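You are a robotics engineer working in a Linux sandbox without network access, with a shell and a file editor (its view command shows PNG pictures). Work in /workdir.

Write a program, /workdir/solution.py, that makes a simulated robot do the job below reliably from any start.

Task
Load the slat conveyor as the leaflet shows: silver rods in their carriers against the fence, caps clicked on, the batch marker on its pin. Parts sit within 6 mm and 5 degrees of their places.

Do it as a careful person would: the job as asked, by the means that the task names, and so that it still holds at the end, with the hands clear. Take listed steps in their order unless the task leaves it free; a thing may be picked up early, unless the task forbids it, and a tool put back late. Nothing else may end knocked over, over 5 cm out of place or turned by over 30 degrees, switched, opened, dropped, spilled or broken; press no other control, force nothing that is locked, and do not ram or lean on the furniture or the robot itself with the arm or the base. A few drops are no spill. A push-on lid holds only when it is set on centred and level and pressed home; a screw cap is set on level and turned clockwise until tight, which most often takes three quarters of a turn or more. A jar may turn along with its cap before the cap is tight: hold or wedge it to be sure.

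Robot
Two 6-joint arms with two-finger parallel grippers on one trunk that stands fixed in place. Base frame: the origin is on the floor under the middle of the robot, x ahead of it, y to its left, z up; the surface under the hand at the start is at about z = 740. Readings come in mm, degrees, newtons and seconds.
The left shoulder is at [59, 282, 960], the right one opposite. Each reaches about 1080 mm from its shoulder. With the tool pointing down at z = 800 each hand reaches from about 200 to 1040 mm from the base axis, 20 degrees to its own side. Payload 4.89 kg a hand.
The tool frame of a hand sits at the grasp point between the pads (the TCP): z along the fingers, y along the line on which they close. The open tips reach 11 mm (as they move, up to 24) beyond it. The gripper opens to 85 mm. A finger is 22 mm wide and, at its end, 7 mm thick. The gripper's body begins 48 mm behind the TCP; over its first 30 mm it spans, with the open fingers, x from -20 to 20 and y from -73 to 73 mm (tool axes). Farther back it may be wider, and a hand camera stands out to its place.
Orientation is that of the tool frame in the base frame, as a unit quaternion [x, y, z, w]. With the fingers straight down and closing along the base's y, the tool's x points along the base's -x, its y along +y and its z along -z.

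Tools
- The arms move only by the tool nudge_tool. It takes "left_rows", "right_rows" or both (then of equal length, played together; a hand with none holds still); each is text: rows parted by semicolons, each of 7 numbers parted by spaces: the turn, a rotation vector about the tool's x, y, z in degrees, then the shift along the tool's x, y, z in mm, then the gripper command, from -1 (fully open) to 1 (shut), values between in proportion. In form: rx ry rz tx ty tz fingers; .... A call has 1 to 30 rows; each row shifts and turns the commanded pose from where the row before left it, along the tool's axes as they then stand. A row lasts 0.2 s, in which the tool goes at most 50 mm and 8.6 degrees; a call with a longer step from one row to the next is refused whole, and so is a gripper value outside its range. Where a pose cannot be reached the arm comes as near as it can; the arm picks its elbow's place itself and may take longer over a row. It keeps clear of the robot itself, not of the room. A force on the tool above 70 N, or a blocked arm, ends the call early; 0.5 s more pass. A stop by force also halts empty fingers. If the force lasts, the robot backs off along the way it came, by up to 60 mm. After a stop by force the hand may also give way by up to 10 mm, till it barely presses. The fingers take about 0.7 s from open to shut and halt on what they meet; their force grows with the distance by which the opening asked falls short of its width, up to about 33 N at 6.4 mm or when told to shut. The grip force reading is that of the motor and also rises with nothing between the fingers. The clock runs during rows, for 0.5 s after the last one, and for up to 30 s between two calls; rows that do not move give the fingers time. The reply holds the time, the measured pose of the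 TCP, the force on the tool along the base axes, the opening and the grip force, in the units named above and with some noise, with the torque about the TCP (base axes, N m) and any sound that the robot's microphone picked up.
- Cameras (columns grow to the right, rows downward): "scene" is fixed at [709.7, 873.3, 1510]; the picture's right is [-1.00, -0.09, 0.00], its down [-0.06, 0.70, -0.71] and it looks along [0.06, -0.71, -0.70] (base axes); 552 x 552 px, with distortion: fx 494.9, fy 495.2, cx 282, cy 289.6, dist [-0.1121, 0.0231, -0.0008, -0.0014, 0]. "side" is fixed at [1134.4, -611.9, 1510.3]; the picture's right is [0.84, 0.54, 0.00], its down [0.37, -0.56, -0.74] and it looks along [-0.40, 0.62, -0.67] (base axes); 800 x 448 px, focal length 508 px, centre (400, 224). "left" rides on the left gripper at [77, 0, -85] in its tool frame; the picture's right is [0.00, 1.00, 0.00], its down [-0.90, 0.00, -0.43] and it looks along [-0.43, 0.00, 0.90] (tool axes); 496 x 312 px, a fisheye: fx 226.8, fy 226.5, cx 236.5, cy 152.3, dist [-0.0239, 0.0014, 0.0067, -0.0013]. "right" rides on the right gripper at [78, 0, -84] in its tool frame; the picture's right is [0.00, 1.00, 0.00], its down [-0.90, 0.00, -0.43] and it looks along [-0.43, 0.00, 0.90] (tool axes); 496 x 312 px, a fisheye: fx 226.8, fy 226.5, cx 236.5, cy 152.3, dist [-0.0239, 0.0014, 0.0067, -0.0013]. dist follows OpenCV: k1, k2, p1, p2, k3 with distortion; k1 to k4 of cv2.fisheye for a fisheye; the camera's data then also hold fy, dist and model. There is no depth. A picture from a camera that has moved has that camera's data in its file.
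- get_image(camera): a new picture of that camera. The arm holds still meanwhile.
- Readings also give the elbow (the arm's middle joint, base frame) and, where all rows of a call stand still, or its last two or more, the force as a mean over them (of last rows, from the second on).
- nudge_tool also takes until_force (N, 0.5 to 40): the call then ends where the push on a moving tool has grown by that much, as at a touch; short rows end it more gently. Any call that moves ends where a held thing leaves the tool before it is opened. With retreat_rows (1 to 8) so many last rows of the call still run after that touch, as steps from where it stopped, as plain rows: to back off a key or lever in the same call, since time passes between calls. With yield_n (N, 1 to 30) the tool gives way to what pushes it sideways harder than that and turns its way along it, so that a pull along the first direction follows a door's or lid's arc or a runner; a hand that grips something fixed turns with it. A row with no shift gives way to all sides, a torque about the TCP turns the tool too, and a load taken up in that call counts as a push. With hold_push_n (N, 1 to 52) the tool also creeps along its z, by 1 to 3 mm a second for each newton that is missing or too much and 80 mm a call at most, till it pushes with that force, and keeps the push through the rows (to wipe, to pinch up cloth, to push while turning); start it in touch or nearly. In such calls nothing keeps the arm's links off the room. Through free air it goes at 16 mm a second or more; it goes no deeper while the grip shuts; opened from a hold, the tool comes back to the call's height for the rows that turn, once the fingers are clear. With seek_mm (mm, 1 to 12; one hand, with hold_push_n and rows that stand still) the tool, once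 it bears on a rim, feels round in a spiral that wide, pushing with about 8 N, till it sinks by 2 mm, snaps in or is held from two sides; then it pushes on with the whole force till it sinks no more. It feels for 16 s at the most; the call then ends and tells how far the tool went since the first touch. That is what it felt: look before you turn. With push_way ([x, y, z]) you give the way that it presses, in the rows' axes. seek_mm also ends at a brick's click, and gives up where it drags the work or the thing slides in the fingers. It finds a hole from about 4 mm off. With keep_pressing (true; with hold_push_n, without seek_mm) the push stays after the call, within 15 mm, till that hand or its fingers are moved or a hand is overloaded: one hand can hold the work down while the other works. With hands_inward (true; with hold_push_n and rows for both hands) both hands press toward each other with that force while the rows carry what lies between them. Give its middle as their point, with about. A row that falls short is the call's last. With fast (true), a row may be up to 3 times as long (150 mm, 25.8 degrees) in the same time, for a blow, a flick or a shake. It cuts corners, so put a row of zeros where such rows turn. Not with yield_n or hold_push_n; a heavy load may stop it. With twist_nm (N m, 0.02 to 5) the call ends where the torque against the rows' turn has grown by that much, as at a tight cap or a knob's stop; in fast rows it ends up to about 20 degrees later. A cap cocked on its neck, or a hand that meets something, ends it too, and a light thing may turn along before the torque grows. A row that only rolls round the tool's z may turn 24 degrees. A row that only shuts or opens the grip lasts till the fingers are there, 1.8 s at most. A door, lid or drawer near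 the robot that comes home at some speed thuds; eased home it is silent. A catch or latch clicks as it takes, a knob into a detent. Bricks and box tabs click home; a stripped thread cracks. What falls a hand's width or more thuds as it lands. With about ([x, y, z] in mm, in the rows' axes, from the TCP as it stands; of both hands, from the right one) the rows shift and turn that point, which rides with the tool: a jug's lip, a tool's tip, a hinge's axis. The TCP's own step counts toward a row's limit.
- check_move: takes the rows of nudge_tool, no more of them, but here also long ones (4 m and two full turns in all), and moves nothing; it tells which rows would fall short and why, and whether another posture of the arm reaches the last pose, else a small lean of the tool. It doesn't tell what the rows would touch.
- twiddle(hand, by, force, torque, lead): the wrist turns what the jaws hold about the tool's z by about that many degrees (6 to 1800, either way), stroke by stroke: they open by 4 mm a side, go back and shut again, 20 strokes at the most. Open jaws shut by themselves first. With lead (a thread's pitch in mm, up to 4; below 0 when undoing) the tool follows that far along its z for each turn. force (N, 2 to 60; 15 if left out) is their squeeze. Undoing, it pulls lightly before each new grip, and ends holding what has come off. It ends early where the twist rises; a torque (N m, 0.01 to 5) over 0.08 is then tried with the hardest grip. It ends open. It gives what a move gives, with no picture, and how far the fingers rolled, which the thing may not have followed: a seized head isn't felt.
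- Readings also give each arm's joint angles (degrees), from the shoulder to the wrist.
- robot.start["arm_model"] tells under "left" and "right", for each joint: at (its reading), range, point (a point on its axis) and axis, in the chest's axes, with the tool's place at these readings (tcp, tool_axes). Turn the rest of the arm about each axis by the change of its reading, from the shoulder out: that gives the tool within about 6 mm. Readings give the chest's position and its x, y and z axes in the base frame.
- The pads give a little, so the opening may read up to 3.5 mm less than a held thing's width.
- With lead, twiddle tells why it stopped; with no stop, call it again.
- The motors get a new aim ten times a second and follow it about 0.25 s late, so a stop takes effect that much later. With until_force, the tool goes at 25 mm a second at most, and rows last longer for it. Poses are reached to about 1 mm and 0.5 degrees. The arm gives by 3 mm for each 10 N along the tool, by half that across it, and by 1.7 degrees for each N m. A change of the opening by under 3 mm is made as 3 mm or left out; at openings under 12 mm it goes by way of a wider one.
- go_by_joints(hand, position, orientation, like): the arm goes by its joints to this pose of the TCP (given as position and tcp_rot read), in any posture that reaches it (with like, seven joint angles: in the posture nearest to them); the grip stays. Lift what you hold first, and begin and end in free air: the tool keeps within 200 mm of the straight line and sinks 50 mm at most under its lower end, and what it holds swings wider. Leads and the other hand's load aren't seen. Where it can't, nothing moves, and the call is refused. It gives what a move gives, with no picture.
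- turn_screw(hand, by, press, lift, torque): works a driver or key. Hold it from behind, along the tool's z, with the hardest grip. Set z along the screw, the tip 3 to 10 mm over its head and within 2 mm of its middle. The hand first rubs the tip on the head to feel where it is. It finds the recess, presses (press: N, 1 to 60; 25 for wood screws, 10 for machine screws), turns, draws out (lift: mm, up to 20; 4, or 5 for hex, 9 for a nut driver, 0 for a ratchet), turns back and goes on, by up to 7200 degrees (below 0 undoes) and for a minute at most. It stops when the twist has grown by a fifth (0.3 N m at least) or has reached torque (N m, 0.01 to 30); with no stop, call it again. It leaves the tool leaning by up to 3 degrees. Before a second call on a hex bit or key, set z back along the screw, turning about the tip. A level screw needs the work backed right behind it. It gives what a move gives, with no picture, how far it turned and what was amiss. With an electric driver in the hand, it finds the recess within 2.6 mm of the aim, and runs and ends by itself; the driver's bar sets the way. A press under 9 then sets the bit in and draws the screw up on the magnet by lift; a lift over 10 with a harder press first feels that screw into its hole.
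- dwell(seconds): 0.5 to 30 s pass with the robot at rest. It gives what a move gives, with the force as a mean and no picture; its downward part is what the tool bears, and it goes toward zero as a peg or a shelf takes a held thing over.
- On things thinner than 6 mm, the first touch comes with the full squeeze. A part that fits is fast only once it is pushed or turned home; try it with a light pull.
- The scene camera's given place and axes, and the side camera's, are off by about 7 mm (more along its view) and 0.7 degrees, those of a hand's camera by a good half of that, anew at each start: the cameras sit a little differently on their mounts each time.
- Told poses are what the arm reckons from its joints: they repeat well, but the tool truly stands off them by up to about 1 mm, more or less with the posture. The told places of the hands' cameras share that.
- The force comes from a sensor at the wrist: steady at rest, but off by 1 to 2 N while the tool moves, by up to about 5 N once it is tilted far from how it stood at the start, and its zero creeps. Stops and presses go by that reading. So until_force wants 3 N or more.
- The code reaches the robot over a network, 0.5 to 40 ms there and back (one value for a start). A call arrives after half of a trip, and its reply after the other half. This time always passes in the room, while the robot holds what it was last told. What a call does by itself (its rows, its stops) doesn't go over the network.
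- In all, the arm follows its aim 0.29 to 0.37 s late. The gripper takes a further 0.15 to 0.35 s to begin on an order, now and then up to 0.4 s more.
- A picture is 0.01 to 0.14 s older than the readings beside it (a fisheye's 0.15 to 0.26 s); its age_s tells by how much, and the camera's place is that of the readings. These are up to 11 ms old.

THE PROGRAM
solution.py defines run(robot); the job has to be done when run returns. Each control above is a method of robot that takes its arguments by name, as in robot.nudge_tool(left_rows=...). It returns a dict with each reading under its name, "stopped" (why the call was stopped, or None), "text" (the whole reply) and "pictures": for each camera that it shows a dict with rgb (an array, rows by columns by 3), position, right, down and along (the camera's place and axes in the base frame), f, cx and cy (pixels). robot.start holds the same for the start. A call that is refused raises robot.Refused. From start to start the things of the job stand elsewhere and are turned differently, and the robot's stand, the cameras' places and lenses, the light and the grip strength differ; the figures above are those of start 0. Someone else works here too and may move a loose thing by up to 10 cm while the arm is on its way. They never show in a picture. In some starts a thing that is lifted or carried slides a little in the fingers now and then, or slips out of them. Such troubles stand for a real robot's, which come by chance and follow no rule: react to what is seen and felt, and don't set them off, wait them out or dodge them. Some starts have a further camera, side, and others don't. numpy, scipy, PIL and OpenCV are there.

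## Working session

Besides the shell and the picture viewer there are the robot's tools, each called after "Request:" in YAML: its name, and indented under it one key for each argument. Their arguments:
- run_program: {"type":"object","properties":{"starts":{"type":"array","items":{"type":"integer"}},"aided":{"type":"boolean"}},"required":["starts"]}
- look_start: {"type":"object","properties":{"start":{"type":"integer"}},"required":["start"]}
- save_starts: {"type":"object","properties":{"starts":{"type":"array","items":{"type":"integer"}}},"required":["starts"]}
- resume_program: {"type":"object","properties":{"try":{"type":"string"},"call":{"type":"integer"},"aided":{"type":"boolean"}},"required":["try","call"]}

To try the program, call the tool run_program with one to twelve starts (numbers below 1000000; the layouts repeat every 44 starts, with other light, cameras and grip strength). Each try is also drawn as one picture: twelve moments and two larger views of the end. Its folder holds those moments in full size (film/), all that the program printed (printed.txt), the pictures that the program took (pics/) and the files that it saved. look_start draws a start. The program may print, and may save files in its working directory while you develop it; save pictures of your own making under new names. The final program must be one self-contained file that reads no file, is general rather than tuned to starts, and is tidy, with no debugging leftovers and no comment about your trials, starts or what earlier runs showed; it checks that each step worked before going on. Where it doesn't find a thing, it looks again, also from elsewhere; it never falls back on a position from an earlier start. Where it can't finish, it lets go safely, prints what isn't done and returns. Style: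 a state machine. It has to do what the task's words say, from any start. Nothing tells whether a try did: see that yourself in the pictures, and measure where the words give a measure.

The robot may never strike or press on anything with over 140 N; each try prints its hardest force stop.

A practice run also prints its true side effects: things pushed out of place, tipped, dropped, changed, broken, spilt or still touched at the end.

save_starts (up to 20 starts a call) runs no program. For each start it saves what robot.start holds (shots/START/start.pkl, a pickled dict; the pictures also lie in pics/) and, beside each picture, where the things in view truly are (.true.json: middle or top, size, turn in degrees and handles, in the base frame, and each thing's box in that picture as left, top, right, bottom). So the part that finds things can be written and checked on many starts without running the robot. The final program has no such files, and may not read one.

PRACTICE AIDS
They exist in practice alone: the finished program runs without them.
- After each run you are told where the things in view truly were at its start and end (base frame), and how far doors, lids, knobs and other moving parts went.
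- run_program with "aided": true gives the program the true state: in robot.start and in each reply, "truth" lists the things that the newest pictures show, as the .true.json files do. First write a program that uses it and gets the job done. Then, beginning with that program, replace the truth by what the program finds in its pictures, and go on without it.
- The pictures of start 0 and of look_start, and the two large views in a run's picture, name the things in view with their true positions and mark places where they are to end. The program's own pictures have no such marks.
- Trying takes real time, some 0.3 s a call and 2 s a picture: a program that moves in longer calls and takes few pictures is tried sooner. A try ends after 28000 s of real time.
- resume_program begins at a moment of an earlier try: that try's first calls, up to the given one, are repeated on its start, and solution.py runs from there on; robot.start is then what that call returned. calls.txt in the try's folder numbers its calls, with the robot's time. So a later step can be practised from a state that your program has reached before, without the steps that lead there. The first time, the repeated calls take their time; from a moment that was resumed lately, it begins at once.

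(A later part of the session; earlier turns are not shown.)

Request:
run_program:
  starts: [32,33,34,35,36,37,38,39,40,41,42,43]

```text
start 32: the program ran to its end; ended at 765 s after 438 calls; force stops 0; side effects: none; picture: runs/026_start32/film.png
truly, at the start (base frame, mm): medium silver rod middle [702.0, -259.0, 752.0], turned -93.0 degrees; thin silver rod middle [784.0, 587.0, 750.0], turned -94.0 degrees; thick silver rod middle [733.0, 413.0, 756.0], turned 93.0 degrees; thin silver rod middle [717.0, -90.0, 750.0], turned 87.0 degrees; medium silver rod middle [667.0, 476.0, 752.0], turned -95.0 degrees; thick silver rod middle [658.0, -336.0, 756.0], turned 74.0 degrees; thin silver rod middle [699.0, 342.0, 750.0], turned -84.0 degrees; batch marker middle [891.0, 403.0, 771.0], turned -153.0 degrees; blue rod cap middle [663.0, 260.0, 749.0], turned 105.0 degrees; red rod cap middle [702.0, -4.0, 749.0], turned -12.0 degrees; yellow rod cap middle [699.0, -149.0, 749.0], turned 3.0 degrees; red rod cap middle [605.0, 236.0, 749.0], turned 102.0 degrees; blue rod cap middle [728.0, 55.0, 749.0], turned 42.0 degrees; yellow rod cap middle [684.0, 197.0, 749.0], turned -137.0 degrees; red rod cap middle [559.0, 9.0, 749.0], turned 170.0 degrees
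truly, at the end (base frame, mm): medium silver rod middle [826.0, 13.0, 843.0], turned -90.0 degrees; thin silver rod middle [826.0, 187.0, 841.0], turned -90.0 degrees; thick silver rod middle [826.0, 129.0, 847.0], turned -90.0 degrees; thin silver rod middle [826.0, -104.0, 841.0], turned -90.0 degrees; medium silver rod middle [826.0, 245.0, 843.0], turned -90.0 degrees; thick silver rod middle [826.0, -45.0, 847.0], turned -90.0 degrees; thin silver rod middle [826.0, 71.0, 841.0], turned -90.0 degrees; batch marker middle [858.0, 302.0, 846.0], turned -94.0 degrees; blue rod cap middle [743.0, 245.0, 843.0], turned -90.0 degrees; red rod cap middle [743.0, -103.0, 841.0], turned -90.0 degrees; yellow rod cap middle [743.0, -45.0, 847.0], turned 90.0 degrees; red rod cap middle [743.0, 186.0, 841.0], turned 90.0 degrees; blue rod cap middle [743.0, 13.0, 843.0], turned -90.0 degrees; yellow rod cap middle [743.0, 128.0, 847.0], turned -90.0 degrees; red rod cap middle [743.0, 71.0, 841.0], turned 90.0 degrees

start 33: the program ran to its end; ended at 912 s after 444 calls; force stops 0; side effects: none; picture: runs/026_start33/film.png
truly, at the start (base frame, mm): medium silver rod middle [746.0, -255.0, 752.0], turned -100.0 degrees; thin silver rod middle [726.0, 599.0, 750.0], turned -106.0 degrees; thick silver rod middle [713.0, 416.0, 756.0], turned 94.0 degrees; thin silver rod middle [715.0, -191.0, 750.0], turned 90.0 degrees; medium silver rod middle [732.0, 472.0, 752.0], turned -91.0 degrees; thick silver rod middle [712.0, -338.0, 756.0], turned 75.0 degrees; thin silver rod middle [691.0, 319.0, 750.0], turned -90.0 degrees; batch marker middle [938.0, 341.0, 771.0], turned 8.0 degrees; blue rod cap middle [561.0, 325.0, 749.0],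 turned 86.0 degrees; red rod cap middle [586.0, 42.0, 749.0], turned -77.0 degrees; yellow rod cap middle [714.0, 12.0, 749.0], turned -80.0 degrees; red rod cap middle [691.0, 270.0, 749.0], turned 59.0 degrees; blue rod cap middle [637.0, -23.0, 749.0], turned -162.0 degrees; yellow rod cap middle [645.0, 147.0, 749.0], turned -97.0 degrees; red rod cap middle [597.0, 98.0, 749.0], turned -180.0 degrees
truly, at the end (base frame, mm): medium silver rod middle [826.0, 13.0, 843.0], turned -90.0 degrees; thin silver rod middle [826.0, 187.0, 841.0], turned -90.0 degrees; thick silver rod middle [826.0, 129.0, 847.0], turned -90.0 degrees; thin silver rod middle [826.0, -103.0, 841.0], turned -90.0 degrees; medium silver rod middle [826.0, 245.0, 843.0], turned -90.0 degrees; thick silver rod middle [826.0, -45.0, 847.0], turned -90.0 degrees; thin silver rod middle [826.0, 71.0, 841.0], turned -90.0 degrees; batch marker middle [938.0, 341.0, 771.0], turned 8.0 degrees; blue rod cap middle [743.0, 245.0, 843.0], turned 90.0 degrees; red rod cap middle [743.0, -103.0, 841.0], turned -90.0 degrees; yellow rod cap middle [743.0, -45.0, 847.0], turned 90.0 degrees; red rod cap middle [743.0, 187.0, 841.0], turned -90.0 degrees; blue rod cap middle [743.0, 14.0, 843.0], turned -90.0 degrees; yellow rod cap middle [743.0, 128.0, 847.0], turned -90.0 degrees; red rod cap middle [743.0, 71.0, 841.0], turned -89.0 degrees
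Not done: the marker is not home at its pin.

start 34: the program ran to its end; ended at 821 s after 449 calls; force stops 0; side effects: none; picture: runs/026_start34/film.png
truly, at the start (base frame, mm): medium silver rod middle [828.0, -246.0, 752.0], turned -99.0 degrees; thin silver rod middle [799.0, 585.0, 750.0], turned -61.0 degrees; thick silver rod middle [746.0, 393.0, 756.0], turned 90.0 degrees; thin silver rod middle [780.0, -178.0, 750.0], turned 82.0 degrees; medium silver rod middle [786.0, 459.0, 752.0], turned -93.0 degrees; thick silver rod middle [764.0, -345.0, 756.0], turned 81.0 degrees; thin silver rod middle [719.0, 332.0, 750.0], turned -98.0 degrees; batch marker middle [920.0, 422.0, 771.0], turned -145.0 degrees; blue rod cap middle [660.0, 196.0, 749.0], turned -4.0 degrees; red rod cap middle [673.0, 27.0, 749.0], turned 160.0 degrees; yellow rod cap middle [706.0, -48.0, 749.0], turned 65.0 degrees; red rod cap middle [688.0, 120.0, 749.0], turned -169.0 degrees; blue rod cap middle [656.0, -142.0, 749.0], turned -117.0 degrees; yellow rod cap middle [767.0, 163.0, 749.0], turned -12.0 degrees; red rod cap middle [710.0, 207.0, 749.0], turned 168.0 degrees
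truly, at the end (base frame, mm): medium silver rod middle [876.0, 13.0, 843.0], turned -90.0 degrees; thin silver rod middle [876.0, 187.0, 841.0], turned -90.0 degrees; thick silver rod middle [876.0, 129.0, 847.0], turned -90.0 degrees; thin silver rod middle [876.0, -103.0, 841.0], turned -90.0 degrees; medium silver rod middle [876.0, 244.0, 843.0], turned -90.0 degrees; thick silver rod middle [876.0, -45.0, 847.0], turned -90.0 degrees; thin silver rod middle [876.0, 71.0, 841.0], turned -89.0 degrees; batch marker middle [908.0, 303.0, 846.0], turned -115.0 degrees; blue rod cap middle [793.0, 244.0, 843.0], turned -90.0 degrees; red rod cap middle [793.0, -104.0, 841.0], turned 90.0 degrees; yellow rod cap middle [793.0, -44.0, 847.0], turned 90.0 degrees; red rod cap middle [793.0, 70.0, 841.0], turned -89.0 degrees; blue rod cap middle [793.0, 13.0, 843.0], turned -90.0 degrees; yellow rod cap middle [793.0, 129.0, 847.0], turned 90.0 degrees; red rod cap middle [793.0, 186.0, 841.0], turned -90.0 degrees
grasp: the blue cap is no longer where it was

start 35: the program ran to its end; ended at 752 s after 417 calls; force stops 0; side effects: none; picture: runs/026_start35/film.png
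truly, at the start (base frame, mm): medium silver rod middle [764.0, -245.0, 752.0], turned -101.0 degrees; thin silver rod middle [660.0, 538.0, 750.0], turned -89.0 degrees; thick silver rod middle [662.0, 413.0, 756.0], turned 88.0 degrees; thin silver rod middle [698.0, -105.0, 750.0], turned 96.0 degrees; medium silver rod middle [680.0, 476.0, 752.0], turned -90.0 degrees; thick silver rod middle [742.0, -376.0, 756.0], turned 93.0 degrees; thin silver rod middle [666.0, 326.0, 750.0], turned -81.0 degrees; batch marker middle [917.0, 448.0, 771.0], turned 123.0 degrees; blue rod cap middle [567.0, 135.0, 749.0], turned 61.0 degrees; red rod cap middle [574.0, -50.0, 749.0], turned 63.0 degrees; yellow rod cap middle [655.0, 54.0, 749.0], turned -96.0 degrees; red rod cap middle [614.0, 138.0, 749.0], turned -75.0 degrees; blue rod cap middle [716.0, -14.0, 749.0], turned 13.0 degrees; yellow rod cap middle [630.0, 217.0, 749.0], turned -9.0 degrees; red rod cap middle [670.0, 136.0, 749.0], turned -100.0 degrees
truly, at the end (base frame, mm): medium silver rod middle [826.0, 13.0, 843.0], turned -90.0 degrees; thin silver rod middle [826.0, 187.0, 841.0], turned -90.0 degrees; thick silver rod middle [826.0, 129.0, 847.0], turned -90.0 degrees; thin silver rod middle [826.0, -103.0, 841.0], turned -90.0 degrees; medium silver rod middle [826.0, 245.0, 843.0], turned -90.0 degrees; thick silver rod middle [826.0, -45.0, 847.0], turned -90.0 degrees; thin silver rod middle [826.0, 71.0, 841.0], turned -90.0 degrees; batch marker middle [859.0, 303.0, 846.0], turned 123.0 degrees; blue rod cap middle [743.0, 245.0, 843.0], turned 90.0 degrees; red rod cap middle [743.0, -104.0, 841.0], turned 90.0 degrees; yellow rod cap middle [743.0, -45.0, 847.0], turned -90.0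 degrees; red rod cap middle [743.0, 187.0, 841.0], turned -90.0 degrees; blue rod cap middle [743.0, 13.0, 843.0], turned -90.0 degrees; yellow rod cap middle [743.0, 129.0, 847.0], turned -90.0 degrees; red rod cap middle [743.0, 71.0, 841.0], turned 90.0 degrees

start 36: the program ran to its end; ended at 808 s after 452 calls; force stops 0; side effects: none; picture: runs/026_start36/film.png
truly, at the start (base frame, mm): medium silver rod middle [672.0, -326.0, 752.0], turned -87.0 degrees; thin silver rod middle [718.0, 482.0, 750.0], turned -103.0 degrees; thick silver rod middle [596.0, 294.0, 756.0], turned 89.0 degrees; thin silver rod middle [613.0, -243.0, 750.0], turned 72.0 degrees; medium silver rod middle [628.0, 367.0, 752.0], turned -92.0 degrees; thick silver rod middle [645.0, -405.0, 756.0], turned 77.0 degrees; thin silver rod middle [626.0, 192.0, 750.0], turned -86.0 degrees; batch marker middle [871.0, 352.0, 771.0], turned 60.0 degrees; blue rod cap middle [561.0, 41.0, 749.0], turned -6.0 degrees; red rod cap middle [667.0, 46.0, 749.0], turned 63.0 degrees; yellow rod cap middle [612.0, -45.0, 749.0], turned 13.0 degrees; red rod cap middle [514.0, 242.0, 749.0], turned 109.0 degrees; blue rod cap middle [562.0, -100.0, 749.0], turned -68.0 degrees; yellow rod cap middle [599.0, 107.0, 749.0], turned -64.0 degrees; red rod cap middle [512.0, -41.0, 749.0], turned 175.0 degrees
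truly, at the end (base frame, mm): medium silver rod middle [776.0, -87.0, 843.0], turned -90.0 degrees; thin silver rod middle [776.0, 86.0, 841.0], turned -90.0 degrees; thick silver rod middle [776.0, 29.0, 847.0], turned -90.0 degrees; thin silver rod middle [776.0, -203.0, 841.0], turned -90.0 degrees; medium silver rod middle [776.0, 145.0, 843.0], turned -90.0 degrees; thick silver rod middle [776.0, -145.0, 847.0], turned -90.0 degrees; thin silver rod middle [776.0, -29.0, 841.0], turned -90.0 degrees; batch marker middle [808.0, 204.0, 846.0], turned 60.0 degrees; blue rod cap middle [693.0, 144.0, 843.0], turned -90.0 degrees; red rod cap middle [693.0, -203.0, 841.0], turned -90.0 degrees; yellow rod cap middle [693.0, -145.0, 847.0], turned -90.0 degrees; red rod cap middle [693.0, 86.0, 841.0], turned 90.0 degrees; blue rod cap middle [693.0, -87.0, 843.0], turned -90.0 degrees; yellow rod cap middle [693.0, 29.0, 847.0], turned -90.0 degrees; red rod cap middle [693.0, -29.0, 841.0], turned 90.0 degrees
grasp: the yellow cap is no longer where it was

start 37: the program ran to its end; ended at 804 s after 452 calls; force stops 0; side effects: none; picture: runs/026_start37/film.png
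truly, at the start (base frame, mm): medium silver rod middle [622.0, -202.0, 752.0], turned -87.0 degrees; thin silver rod middle [702.0, 587.0, 750.0], turned -80.0 degrees; thick silver rod middle [621.0, 457.0, 756.0], turned 92.0 degrees; thin silver rod middle [653.0, -148.0, 750.0], turned 83.0 degrees; medium silver rod middle [636.0, 518.0, 752.0], turned -96.0 degrees; thick silver rod middle [654.0, -301.0, 756.0], turned 64.0 degrees; thin silver rod middle [605.0, 334.0, 750.0], turned -99.0 degrees; batch marker middle [977.0, 490.0, 771.0], turned -73.0 degrees; blue rod cap middle [528.0, 241.0, 749.0], turned -32.0 degrees; red rod cap middle [623.0, -4.0, 749.0], turned 31.0 degrees; yellow rod cap middle [519.0, -110.0, 749.0], turned 33.0 degrees; red rod cap middle [668.0, 229.0, 749.0], turned -102.0 degrees; blue rod cap middle [704.0, -73.0, 749.0], turned -140.0 degrees; yellow rod cap middle [714.0, 156.0, 749.0], turned 123.0 degrees; red rod cap middle [578.0, 154.0, 749.0], turned -114.0 degrees
truly, at the end (base frame, mm): medium silver rod middle [776.0, 63.0, 843.0], turned -90.0 degrees; thin silver rod middle [776.0, 237.0, 841.0], turned -90.0 degrees; thick silver rod middle [776.0, 178.0, 847.0], turned -90.0 degrees; thin silver rod middle [776.0, -53.0, 841.0], turned -90.0 degrees; medium silver rod middle [776.0, 295.0, 843.0], turned -90.0 degrees; thick silver rod middle [776.0, 5.0, 847.0], turned -90.0 degrees; thin silver rod middle [776.0, 121.0, 841.0], turned -90.0 degrees; batch marker middle [808.0, 353.0, 846.0], turned -73.0 degrees; blue rod cap middle [693.0, 295.0, 843.0], turned -90.0 degrees; red rod cap middle [693.0, -53.0, 841.0], turned 90.0 degrees; yellow rod cap middle [693.0, 5.0, 847.0], turned 90.0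 degrees; red rod cap middle [693.0, 121.0, 841.0], turned 90.0 degrees; blue rod cap middle [693.0, 63.0, 843.0], turned 90.0 degrees; yellow rod cap middle [693.0, 178.0, 847.0], turned 90.0 degrees; red rod cap middle [693.0, 237.0, 841.0], turned -90.0 degrees

start 38: the program ran to its end; ended at 892 s after 507 calls; force stops 0; side effects: none; picture: runs/026_start38/film.png
truly, at the start (base frame, mm): medium silver rod middle [778.0, -392.0, 752.0], turned -95.0 degrees; thin silver rod middle [776.0, 386.0, 750.0], turned -90.0 degrees; thick silver rod middle [701.0, 273.0, 756.0], turned 92.0 degrees; thin silver rod middle [648.0, -325.0, 750.0], turned 87.0 degrees; medium silver rod middle [692.0, 336.0, 752.0], turned -94.0 degrees; thick silver rod middle [704.0, -489.0, 756.0], turned 105.0 degrees; thin silver rod middle [657.0, 186.0, 750.0], turned -74.0 degrees; batch marker middle [895.0, 332.0, 771.0], turned -117.0 degrees; blue rod cap middle [631.0, 41.0, 749.0], turned 13.0 degrees; red rod cap middle [593.0, -210.0, 749.0], turned -109.0 degrees; yellow rod cap middle [757.0, -138.0, 749.0], turned 73.0 degrees; red rod cap middle [606.0, 88.0, 749.0], turned -131.0 degrees; blue rod cap middle [654.0, -126.0, 749.0], turned -62.0 degrees; yellow rod cap middle [571.0, 24.0, 749.0], turned -109.0 degrees; red rod cap middle [691.0, -61.0, 749.0], turned 104.0 degrees
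truly, at the end (base frame, mm): medium silver rod middle [826.0, -137.0, 843.0], turned -90.0 degrees; thin silver rod middle [826.0, 36.0, 841.0], turned -90.0 degrees; thick silver rod middle [826.0, -21.0, 847.0], turned -90.0 degrees; thin silver rod middle [826.0, -253.0, 841.0], turned -90.0 degrees; medium silver rod middle [826.0, 94.0, 843.0], turned -90.0 degrees; thick silver rod middle [826.0, -195.0, 847.0], turned -90.0 degrees; thin silver rod middle [826.0, -78.0, 841.0], turned -90.0 degrees; batch marker middle [858.0, 153.0, 846.0], turned -117.0 degrees; blue rod cap middle [743.0, 94.0, 843.0], turned 90.0 degrees; red rod cap middle [743.0, -78.0, 841.0], turned -90.0 degrees; yellow rod cap middle [743.0, -195.0, 847.0], turned 90.0 degrees; red rod cap middle [743.0, 36.0, 841.0], turned -90.0 degrees; blue rod cap middle [743.0, -137.0, 843.0], turned 90.0 degrees; yellow rod cap middle [743.0, -22.0, 847.0], turned -90.0 degrees; red rod cap middle [743.0, -252.0, 841.0], turned -90.0 degrees
grasp: a move ended early (stopped in row 9 (right hand): the held thing left the tool; the commanded pose is now the measured one)

start 39: the program ran to its end; ended at 838 s after 461 calls; force stops 0; side effects: none; picture: runs/026_start39/film.png
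truly, at the start (base frame, mm): medium silver rod middle [771.0, -401.0, 752.0], turned -94.0 degrees; thin silver rod middle [716.0, 493.0, 750.0], turned -62.0 degrees; thick silver rod middle [708.0, 303.0, 756.0], turned 86.0 degrees; thin silver rod middle [707.0, -338.0, 750.0], turned 91.0 degrees; medium silver rod middle [671.0, 371.0, 752.0], turned -98.0 degrees; thick silver rod middle [791.0, -484.0, 756.0], turned 89.0 degrees; thin silver rod middle [688.0, 217.0, 750.0], turned -95.0 degrees; batch marker middle [833.0, 283.0, 771.0], turned 80.0 degrees; blue rod cap middle [612.0, 50.0, 749.0], turned 102.0 degrees; red rod cap middle [578.0, -92.0, 749.0], turned 89.0 degrees; yellow rod cap middle [649.0, -101.0, 749.0], turned -136.0 degrees; red rod cap middle [647.0, 165.0, 749.0], turned 109.0 degrees; blue rod cap middle [678.0, -213.0, 749.0], turned 97.0 degrees; yellow rod cap middle [680.0, 55.0, 749.0], turned -110.0 degrees; red rod cap middle [715.0, -88.0, 749.0], turned 16.0 degrees
truly, at the end (base frame, mm): medium silver rod middle [826.0, -87.0, 843.0], turned -90.0 degrees; thin silver rod middle [826.0, 86.0, 841.0], turned -90.0 degrees; thick silver rod middle [826.0, 28.0, 847.0], turned -90.0 degrees; thin silver rod middle [826.0, -203.0, 841.0], turned -90.0 degrees; medium silver rod middle [826.0, 145.0, 843.0], turned -90.0 degrees; thick silver rod middle [826.0, -146.0, 847.0], turned -90.0 degrees; thin silver rod middle [826.0, -29.0, 841.0], turned -90.0 degrees; batch marker middle [858.0, 203.0, 846.0], turned 170.0 degrees; blue rod cap middle [743.0, 145.0, 843.0], turned 90.0 degrees; red rod cap middle [743.0, -29.0, 841.0], turned 90.0 degrees; yellow rod cap middle [743.0, -146.0, 847.0], turned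 -90.0 degrees; red rod cap middle [743.0, 86.0, 841.0], turned 90.0 degrees; blue rod cap middle [743.0, -87.0, 843.0], turned -90.0 degrees; yellow rod cap middle [743.0, 28.0, 847.0], turned 90.0 degrees; red rod cap middle [743.0, -203.0, 841.0], turned -90.0 degrees
grasp: the blue cap is no longer where it was

start 40: the program ran to its end; ended at 808 s after 470 calls; force stops 0; side effects: none; picture: runs/026_start40/film.png
truly, at the start (base frame, mm): medium silver rod middle [624.0, -394.0, 752.0], turned -97.0 degrees; thin silver rod middle [676.0, 475.0, 750.0], turned -107.0 degrees; thick silver rod middle [596.0, 302.0, 756.0], turned 90.0 degrees; thin silver rod middle [675.0, -316.0, 750.0], turned 83.0 degrees; medium silver rod middle [599.0, 369.0, 752.0], turned -82.0 degrees; thick silver rod middle [724.0, -472.0, 756.0], turned 86.0 degrees; thin silver rod middle [612.0, 253.0, 750.0], turned -88.0 degrees; batch marker middle [830.0, 319.0, 771.0], turned -98.0 degrees; blue rod cap middle [691.0, 48.0, 749.0], turned -9.0 degrees; red rod cap middle [601.0, -185.0, 749.0], turned -79.0 degrees; yellow rod cap middle [534.0, -203.0, 749.0], turned 53.0 degrees; red rod cap middle [556.0, 108.0, 749.0], turned 53.0 degrees; blue rod cap middle [620.0, -56.0, 749.0], turned -177.0 degrees; yellow rod cap middle [636.0, 160.0, 749.0], turned -76.0 degrees; red rod cap middle [542.0, -122.0, 749.0], turned -106.0 degrees
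truly, at the end (base frame, mm): medium silver rod middle [776.0, -87.0, 843.0], turned -90.0 degrees; thin silver rod middle [776.0, 87.0, 841.0], turned -90.0 degrees; thick silver rod middle [776.0, 30.0, 847.0], turned -90.0 degrees; thin silver rod middle [776.0, -203.0, 841.0], turned -90.0 degrees; medium silver rod middle [776.0, 145.0, 843.0], turned -90.0 degrees; thick silver rod middle [776.0, -145.0, 847.0], turned -90.0 degrees; thin silver rod middle [776.0, -29.0, 841.0], turned -90.0 degrees; batch marker middle [808.0, 203.0, 846.0], turned -69.0 degrees; blue rod cap middle [693.0, 145.0, 843.0], turned -90.0 degrees; red rod cap middle [693.0, -203.0, 841.0], turned -90.0 degrees; yellow rod cap middle [693.0, -145.0, 847.0], turned 90.0 degrees; red rod cap middle [693.0, 86.0, 841.0], turned 90.0 degrees; blue rod cap middle [693.0, -87.0, 843.0], turned -90.0 degrees; yellow rod cap middle [693.0, 30.0, 847.0], turned 90.0 degrees; red rod cap middle [693.0, -29.0, 841.0], turned -90.0 degrees

start 41: the program ran to its end; ended at 881 s after 485 calls; force stops 0; side effects: none; picture: runs/026_start41/film.png
truly, at the start (base frame, mm): medium silver rod middle [724.0, -185.0, 752.0], turned -82.0 degrees; thin silver rod middle [742.0, 593.0, 750.0], turned -97.0 degrees; thick silver rod middle [743.0, 465.0, 756.0], turned 92.0 degrees; thin silver rod middle [760.0, -122.0, 750.0], turned 90.0 degrees; medium silver rod middle [750.0, 516.0, 752.0], turned -93.0 degrees; thick silver rod middle [773.0, -281.0, 756.0], turned 113.0 degrees; thin silver rod middle [738.0, 401.0, 750.0], turned -91.0 degrees; batch marker middle [998.0, 437.0, 771.0], turned 85.0 degrees; blue rod cap middle [642.0, 259.0, 749.0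], turned 125.0 degrees; red rod cap middle [700.0, -31.0, 749.0], turned 79.0 degrees; yellow rod cap middle [795.0, -67.0, 749.0], turned 64.0 degrees; red rod cap middle [658.0, 311.0, 749.0], turned 137.0 degrees; blue rod cap middle [633.0, -33.0, 749.0], turned -151.0 degrees; yellow rod cap middle [807.0, 154.0, 749.0], turned 71.0 degrees; red rod cap middle [783.0, 21.0, 749.0], turned -107.0 degrees
truly, at the end (base frame, mm): medium silver rod middle [876.0, 63.0, 843.0], turned -90.0 degrees; thin silver rod middle [876.0, 237.0, 841.0], turned -90.0 degrees; thick silver rod middle [876.0, 178.0, 847.0], turned -90.0 degrees; thin silver rod middle [876.0, -53.0, 841.0], turned -90.0 degrees; medium silver rod middle [876.0, 294.0, 843.0], turned -90.0 degrees; thick silver rod middle [876.0, 4.0, 847.0], turned -90.0 degrees; thin silver rod middle [876.0, 121.0, 841.0], turned -90.0 degrees; batch marker middle [908.0, 353.0, 846.0], turned 145.0 degrees; blue rod cap middle [793.0, 294.0, 843.0], turned 90.0 degrees; red rod cap middle [793.0, -52.0, 841.0], turned 90.0 degrees; yellow rod cap middle [793.0, 178.0, 847.0], turned -90.0 degrees; red rod cap middle [793.0, 237.0, 841.0], turned 90.0 degrees; blue rod cap middle [793.0, 63.0, 843.0], turned -90.0 degrees; yellow rod cap middle [793.0, 4.0, 847.0], turned -90.0 degrees; red rod cap middle [793.0, 121.0, 841.0], turned 90.0 degrees
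grasp: the red cap is no longer where it was

start 42: the program ran to its end; ended at 774 s after 423 calls; force stops 0; side effects: none; picture: runs/026_start42/film.png
truly, at the start (base frame, mm): medium silver rod middle [808.0, -180.0, 752.0], turned -87.0 degrees; thin silver rod middle [842.0, 630.0, 750.0], turned -76.0 degrees; thick silver rod middle [762.0, 470.0, 756.0], turned 90.0 degrees; thin silver rod middle [775.0, -121.0, 750.0], turned 93.0 degrees; medium silver rod middle [777.0, 532.0, 752.0], turned -96.0 degrees; thick silver rod middle [805.0, -256.0, 756.0], turned 86.0 degrees; thin silver rod middle [775.0, 393.0, 750.0], turned -91.0 degrees; batch marker middle [848.0, 335.0, 771.0], turned -138.0 degrees; blue rod cap middle [687.0, 257.0, 749.0], turned -50.0 degrees; red rod cap middle [863.0, 196.0, 749.0], turned 31.0 degrees; yellow rod cap middle [777.0, -36.0, 749.0], turned -83.0 degrees; red rod cap middle [797.0, 329.0, 749.0], turned -149.0 degrees; blue rod cap middle [712.0, 23.0, 749.0], turned -162.0 degrees; yellow rod cap middle [759.0, 254.0, 749.0], turned -152.0 degrees; red rod cap middle [702.0, 85.0, 749.0], turned -67.0 degrees
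truly, at the end (base frame, mm): medium silver rod middle [926.0, 63.0, 843.0], turned -90.0 degrees; thin silver rod middle [926.0, 237.0, 841.0], turned -90.0 degrees; thick silver rod middle [926.0, 178.0, 847.0], turned -90.0 degrees; thin silver rod middle [926.0, -54.0, 841.0], turned -90.0 degrees; medium silver rod middle [926.0, 295.0, 843.0], turned -90.0 degrees; thick silver rod middle [926.0, 6.0, 847.0], turned -90.0 degrees; thin silver rod middle [926.0, 121.0, 841.0], turned -90.0 degrees; batch marker middle [958.0, 353.0, 846.0], turned -108.0 degrees; blue rod cap middle [843.0, 295.0, 843.0], turned -90.0 degrees; red rod cap middle [843.0, -54.0, 841.0], turned -90.0 degrees; yellow rod cap middle [843.0, 6.0, 847.0], turned 90.0 degrees; red rod cap middle [843.0, 237.0, 841.0], turned 90.0 degrees; blue rod cap middle [843.0, 63.0, 843.0], turned -90.0 degrees; yellow rod cap middle [843.0, 178.0, 847.0], turned -90.0 degrees; red rod cap middle [843.0, 120.0, 841.0], turned -90.0 degrees

start 43: the program ran to its end; ended at 787 s after 439 calls; force stops 0; side effects: none; picture: runs/026_start43/film.png
truly, at the start (base frame, mm): medium silver rod middle [790.0, -295.0, 752.0], turned -101.0 degrees; thin silver rod middle [740.0, 520.0, 750.0], turned -91.0 degrees; thick silver rod middle [710.0, 355.0, 756.0], turned 99.0 degrees; thin silver rod middle [774.0, -236.0, 750.0], turned 90.0 degrees; medium silver rod middle [715.0, 428.0, 752.0], turned -89.0 degrees; thick silver rod middle [748.0, -384.0, 756.0], turned 93.0 degrees; thin silver rod middle [755.0, 257.0, 750.0], turned -98.0 degrees; batch marker middle [861.0, 395.0, 771.0], turned 96.0 degrees; blue rod cap middle [788.0, 85.0, 749.0], turned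 30.0 degrees; red rod cap middle [674.0, 124.0, 749.0], turned 87.0 degrees; yellow rod cap middle [733.0, -77.0, 749.0], turned -107.0 degrees; red rod cap middle [634.0, 90.0, 749.0], turned 15.0 degrees; blue rod cap middle [668.0, -60.0, 749.0], turned -140.0 degrees; yellow rod cap middle [727.0, 146.0, 749.0], turned 98.0 degrees; red rod cap middle [690.0, 77.0, 749.0], turned 129.0 degrees
truly, at the end (base frame, mm): medium silver rod middle [876.0, -37.0, 843.0], turned -90.0 degrees; thin silver rod middle [876.0, 137.0, 841.0], turned -90.0 degrees; thick silver rod middle [876.0, 79.0, 847.0], turned -89.0 degrees; thin silver rod middle [876.0, -153.0, 841.0], turned -90.0 degrees; medium silver rod middle [876.0, 195.0, 843.0], turned -90.0 degrees; thick silver rod middle [876.0, -95.0, 847.0], turned -90.0 degrees; thin silver rod middle [876.0, 21.0, 841.0], turned -90.0 degrees; batch marker middle [908.0, 253.0, 846.0], turned 96.0 degrees; blue rod cap middle [793.0, 195.0, 843.0], turned 90.0 degrees; red rod cap middle [793.0, 20.0, 841.0], turned 90.0 degrees; yellow rod cap middle [793.0, -94.0, 847.0], turned 90.0 degrees; red rod cap middle [793.0, 137.0, 841.0], turned 90.0 degrees; blue rod cap middle [793.0, -37.0, 843.0], turned -90.0 degrees; yellow rod cap middle [793.0, 78.0, 847.0], turned -89.0 degrees; red rod cap middle [793.0, -153.0, 841.0], turned -90.0 degrees
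```

View /workdir/runs/026_start33/film.png

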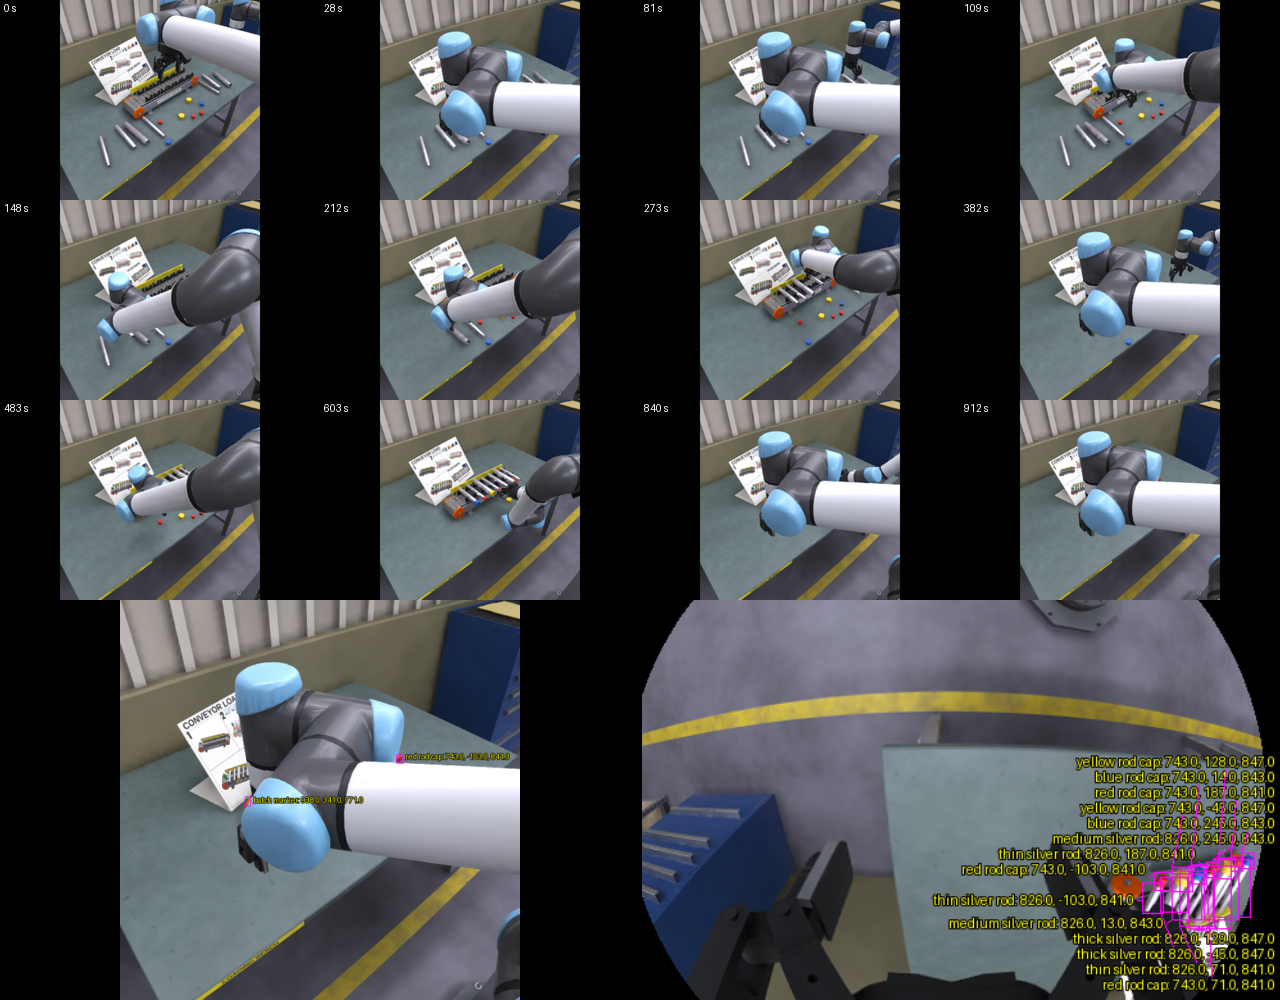

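```bash
cd /workdir; cat runs/026_start33/printed.txt; ls runs/026_start33/pics | wc -l; ls w; ls w/src; wc -l w/src/*; cat w/build.sh; cat w/inj.sh
```

```text
Not done: the marker is not home at its pin.
202
a1.py
a2.py
a3.py
a4.py
a5.py
a6.py
a7.py
a8.py
a9.py
all.py
base.py
base2.py
build.sh
c1.py
cal.pkl
coll.py
conv.npy
d0.npy
dev_log.py
e.py
ed.py
ex1.py
ex2.py
ex3.py
ex4.py
ex5.py
exp_flip.py
fin.py
fin2.py
final_v1.py
fit0.pkl
geo.py
h1.py
h2.py
h3.py
h4.py
h5.py
hold.pkl
inj.sh
k1.py
ld.py
lf.py
m1.png
m1.py
m2.png
m2.py
m3.py
m4.py
mont.py
mouth.pkl
n1.py
o0
o1
p1.py
pv.py
q1.py
q2.py
q3.py
q4.py
r1.py
r2.py
r3.py
sh.py
sl.py
src
t1.py
t2.py
t3.py
t4.py
t5.py
t6.py
t7.py
t8.py
v1.py
v2.py
v3.py
v4.py
v5.py
v6.py
s1_basics.py
s2_arm.py
s3_solids.py
s4_conveyor.py
s5_parts.py
s6_planning.py
s7_job.py
  167 w/src/s1_basics.py
  157 w/src/s2_arm.py
  214 w/src/s3_solids.py
  228 w/src/s4_conveyor.py
  333 w/src/s5_parts.py
  281 w/src/s6_planning.py
  550 w/src/s7_job.py
 1930 total
#!/bin/bash
cd /workdir/w
if [ "$1" = final ]; then cat src/s*.py | grep -v '#DEV' > ../solution.py; else cat src/s*.py dev_log.py > ../solution.py; fi
python3 -m py_compile ../solution.py && wc -l ../solution.py; rm -rf ../__pycache__
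#!/bin/bash
# usage: inj.sh cap rod marker most
cd /workdir/w; ./build.sh; sed -i "s/dict(cap=0.0, rod=0.0, marker=0.0), 4/dict(cap=$1, rod=$2, marker=$3), $4/" ../solution.py; grep "^INJECT" ../solution.py
```

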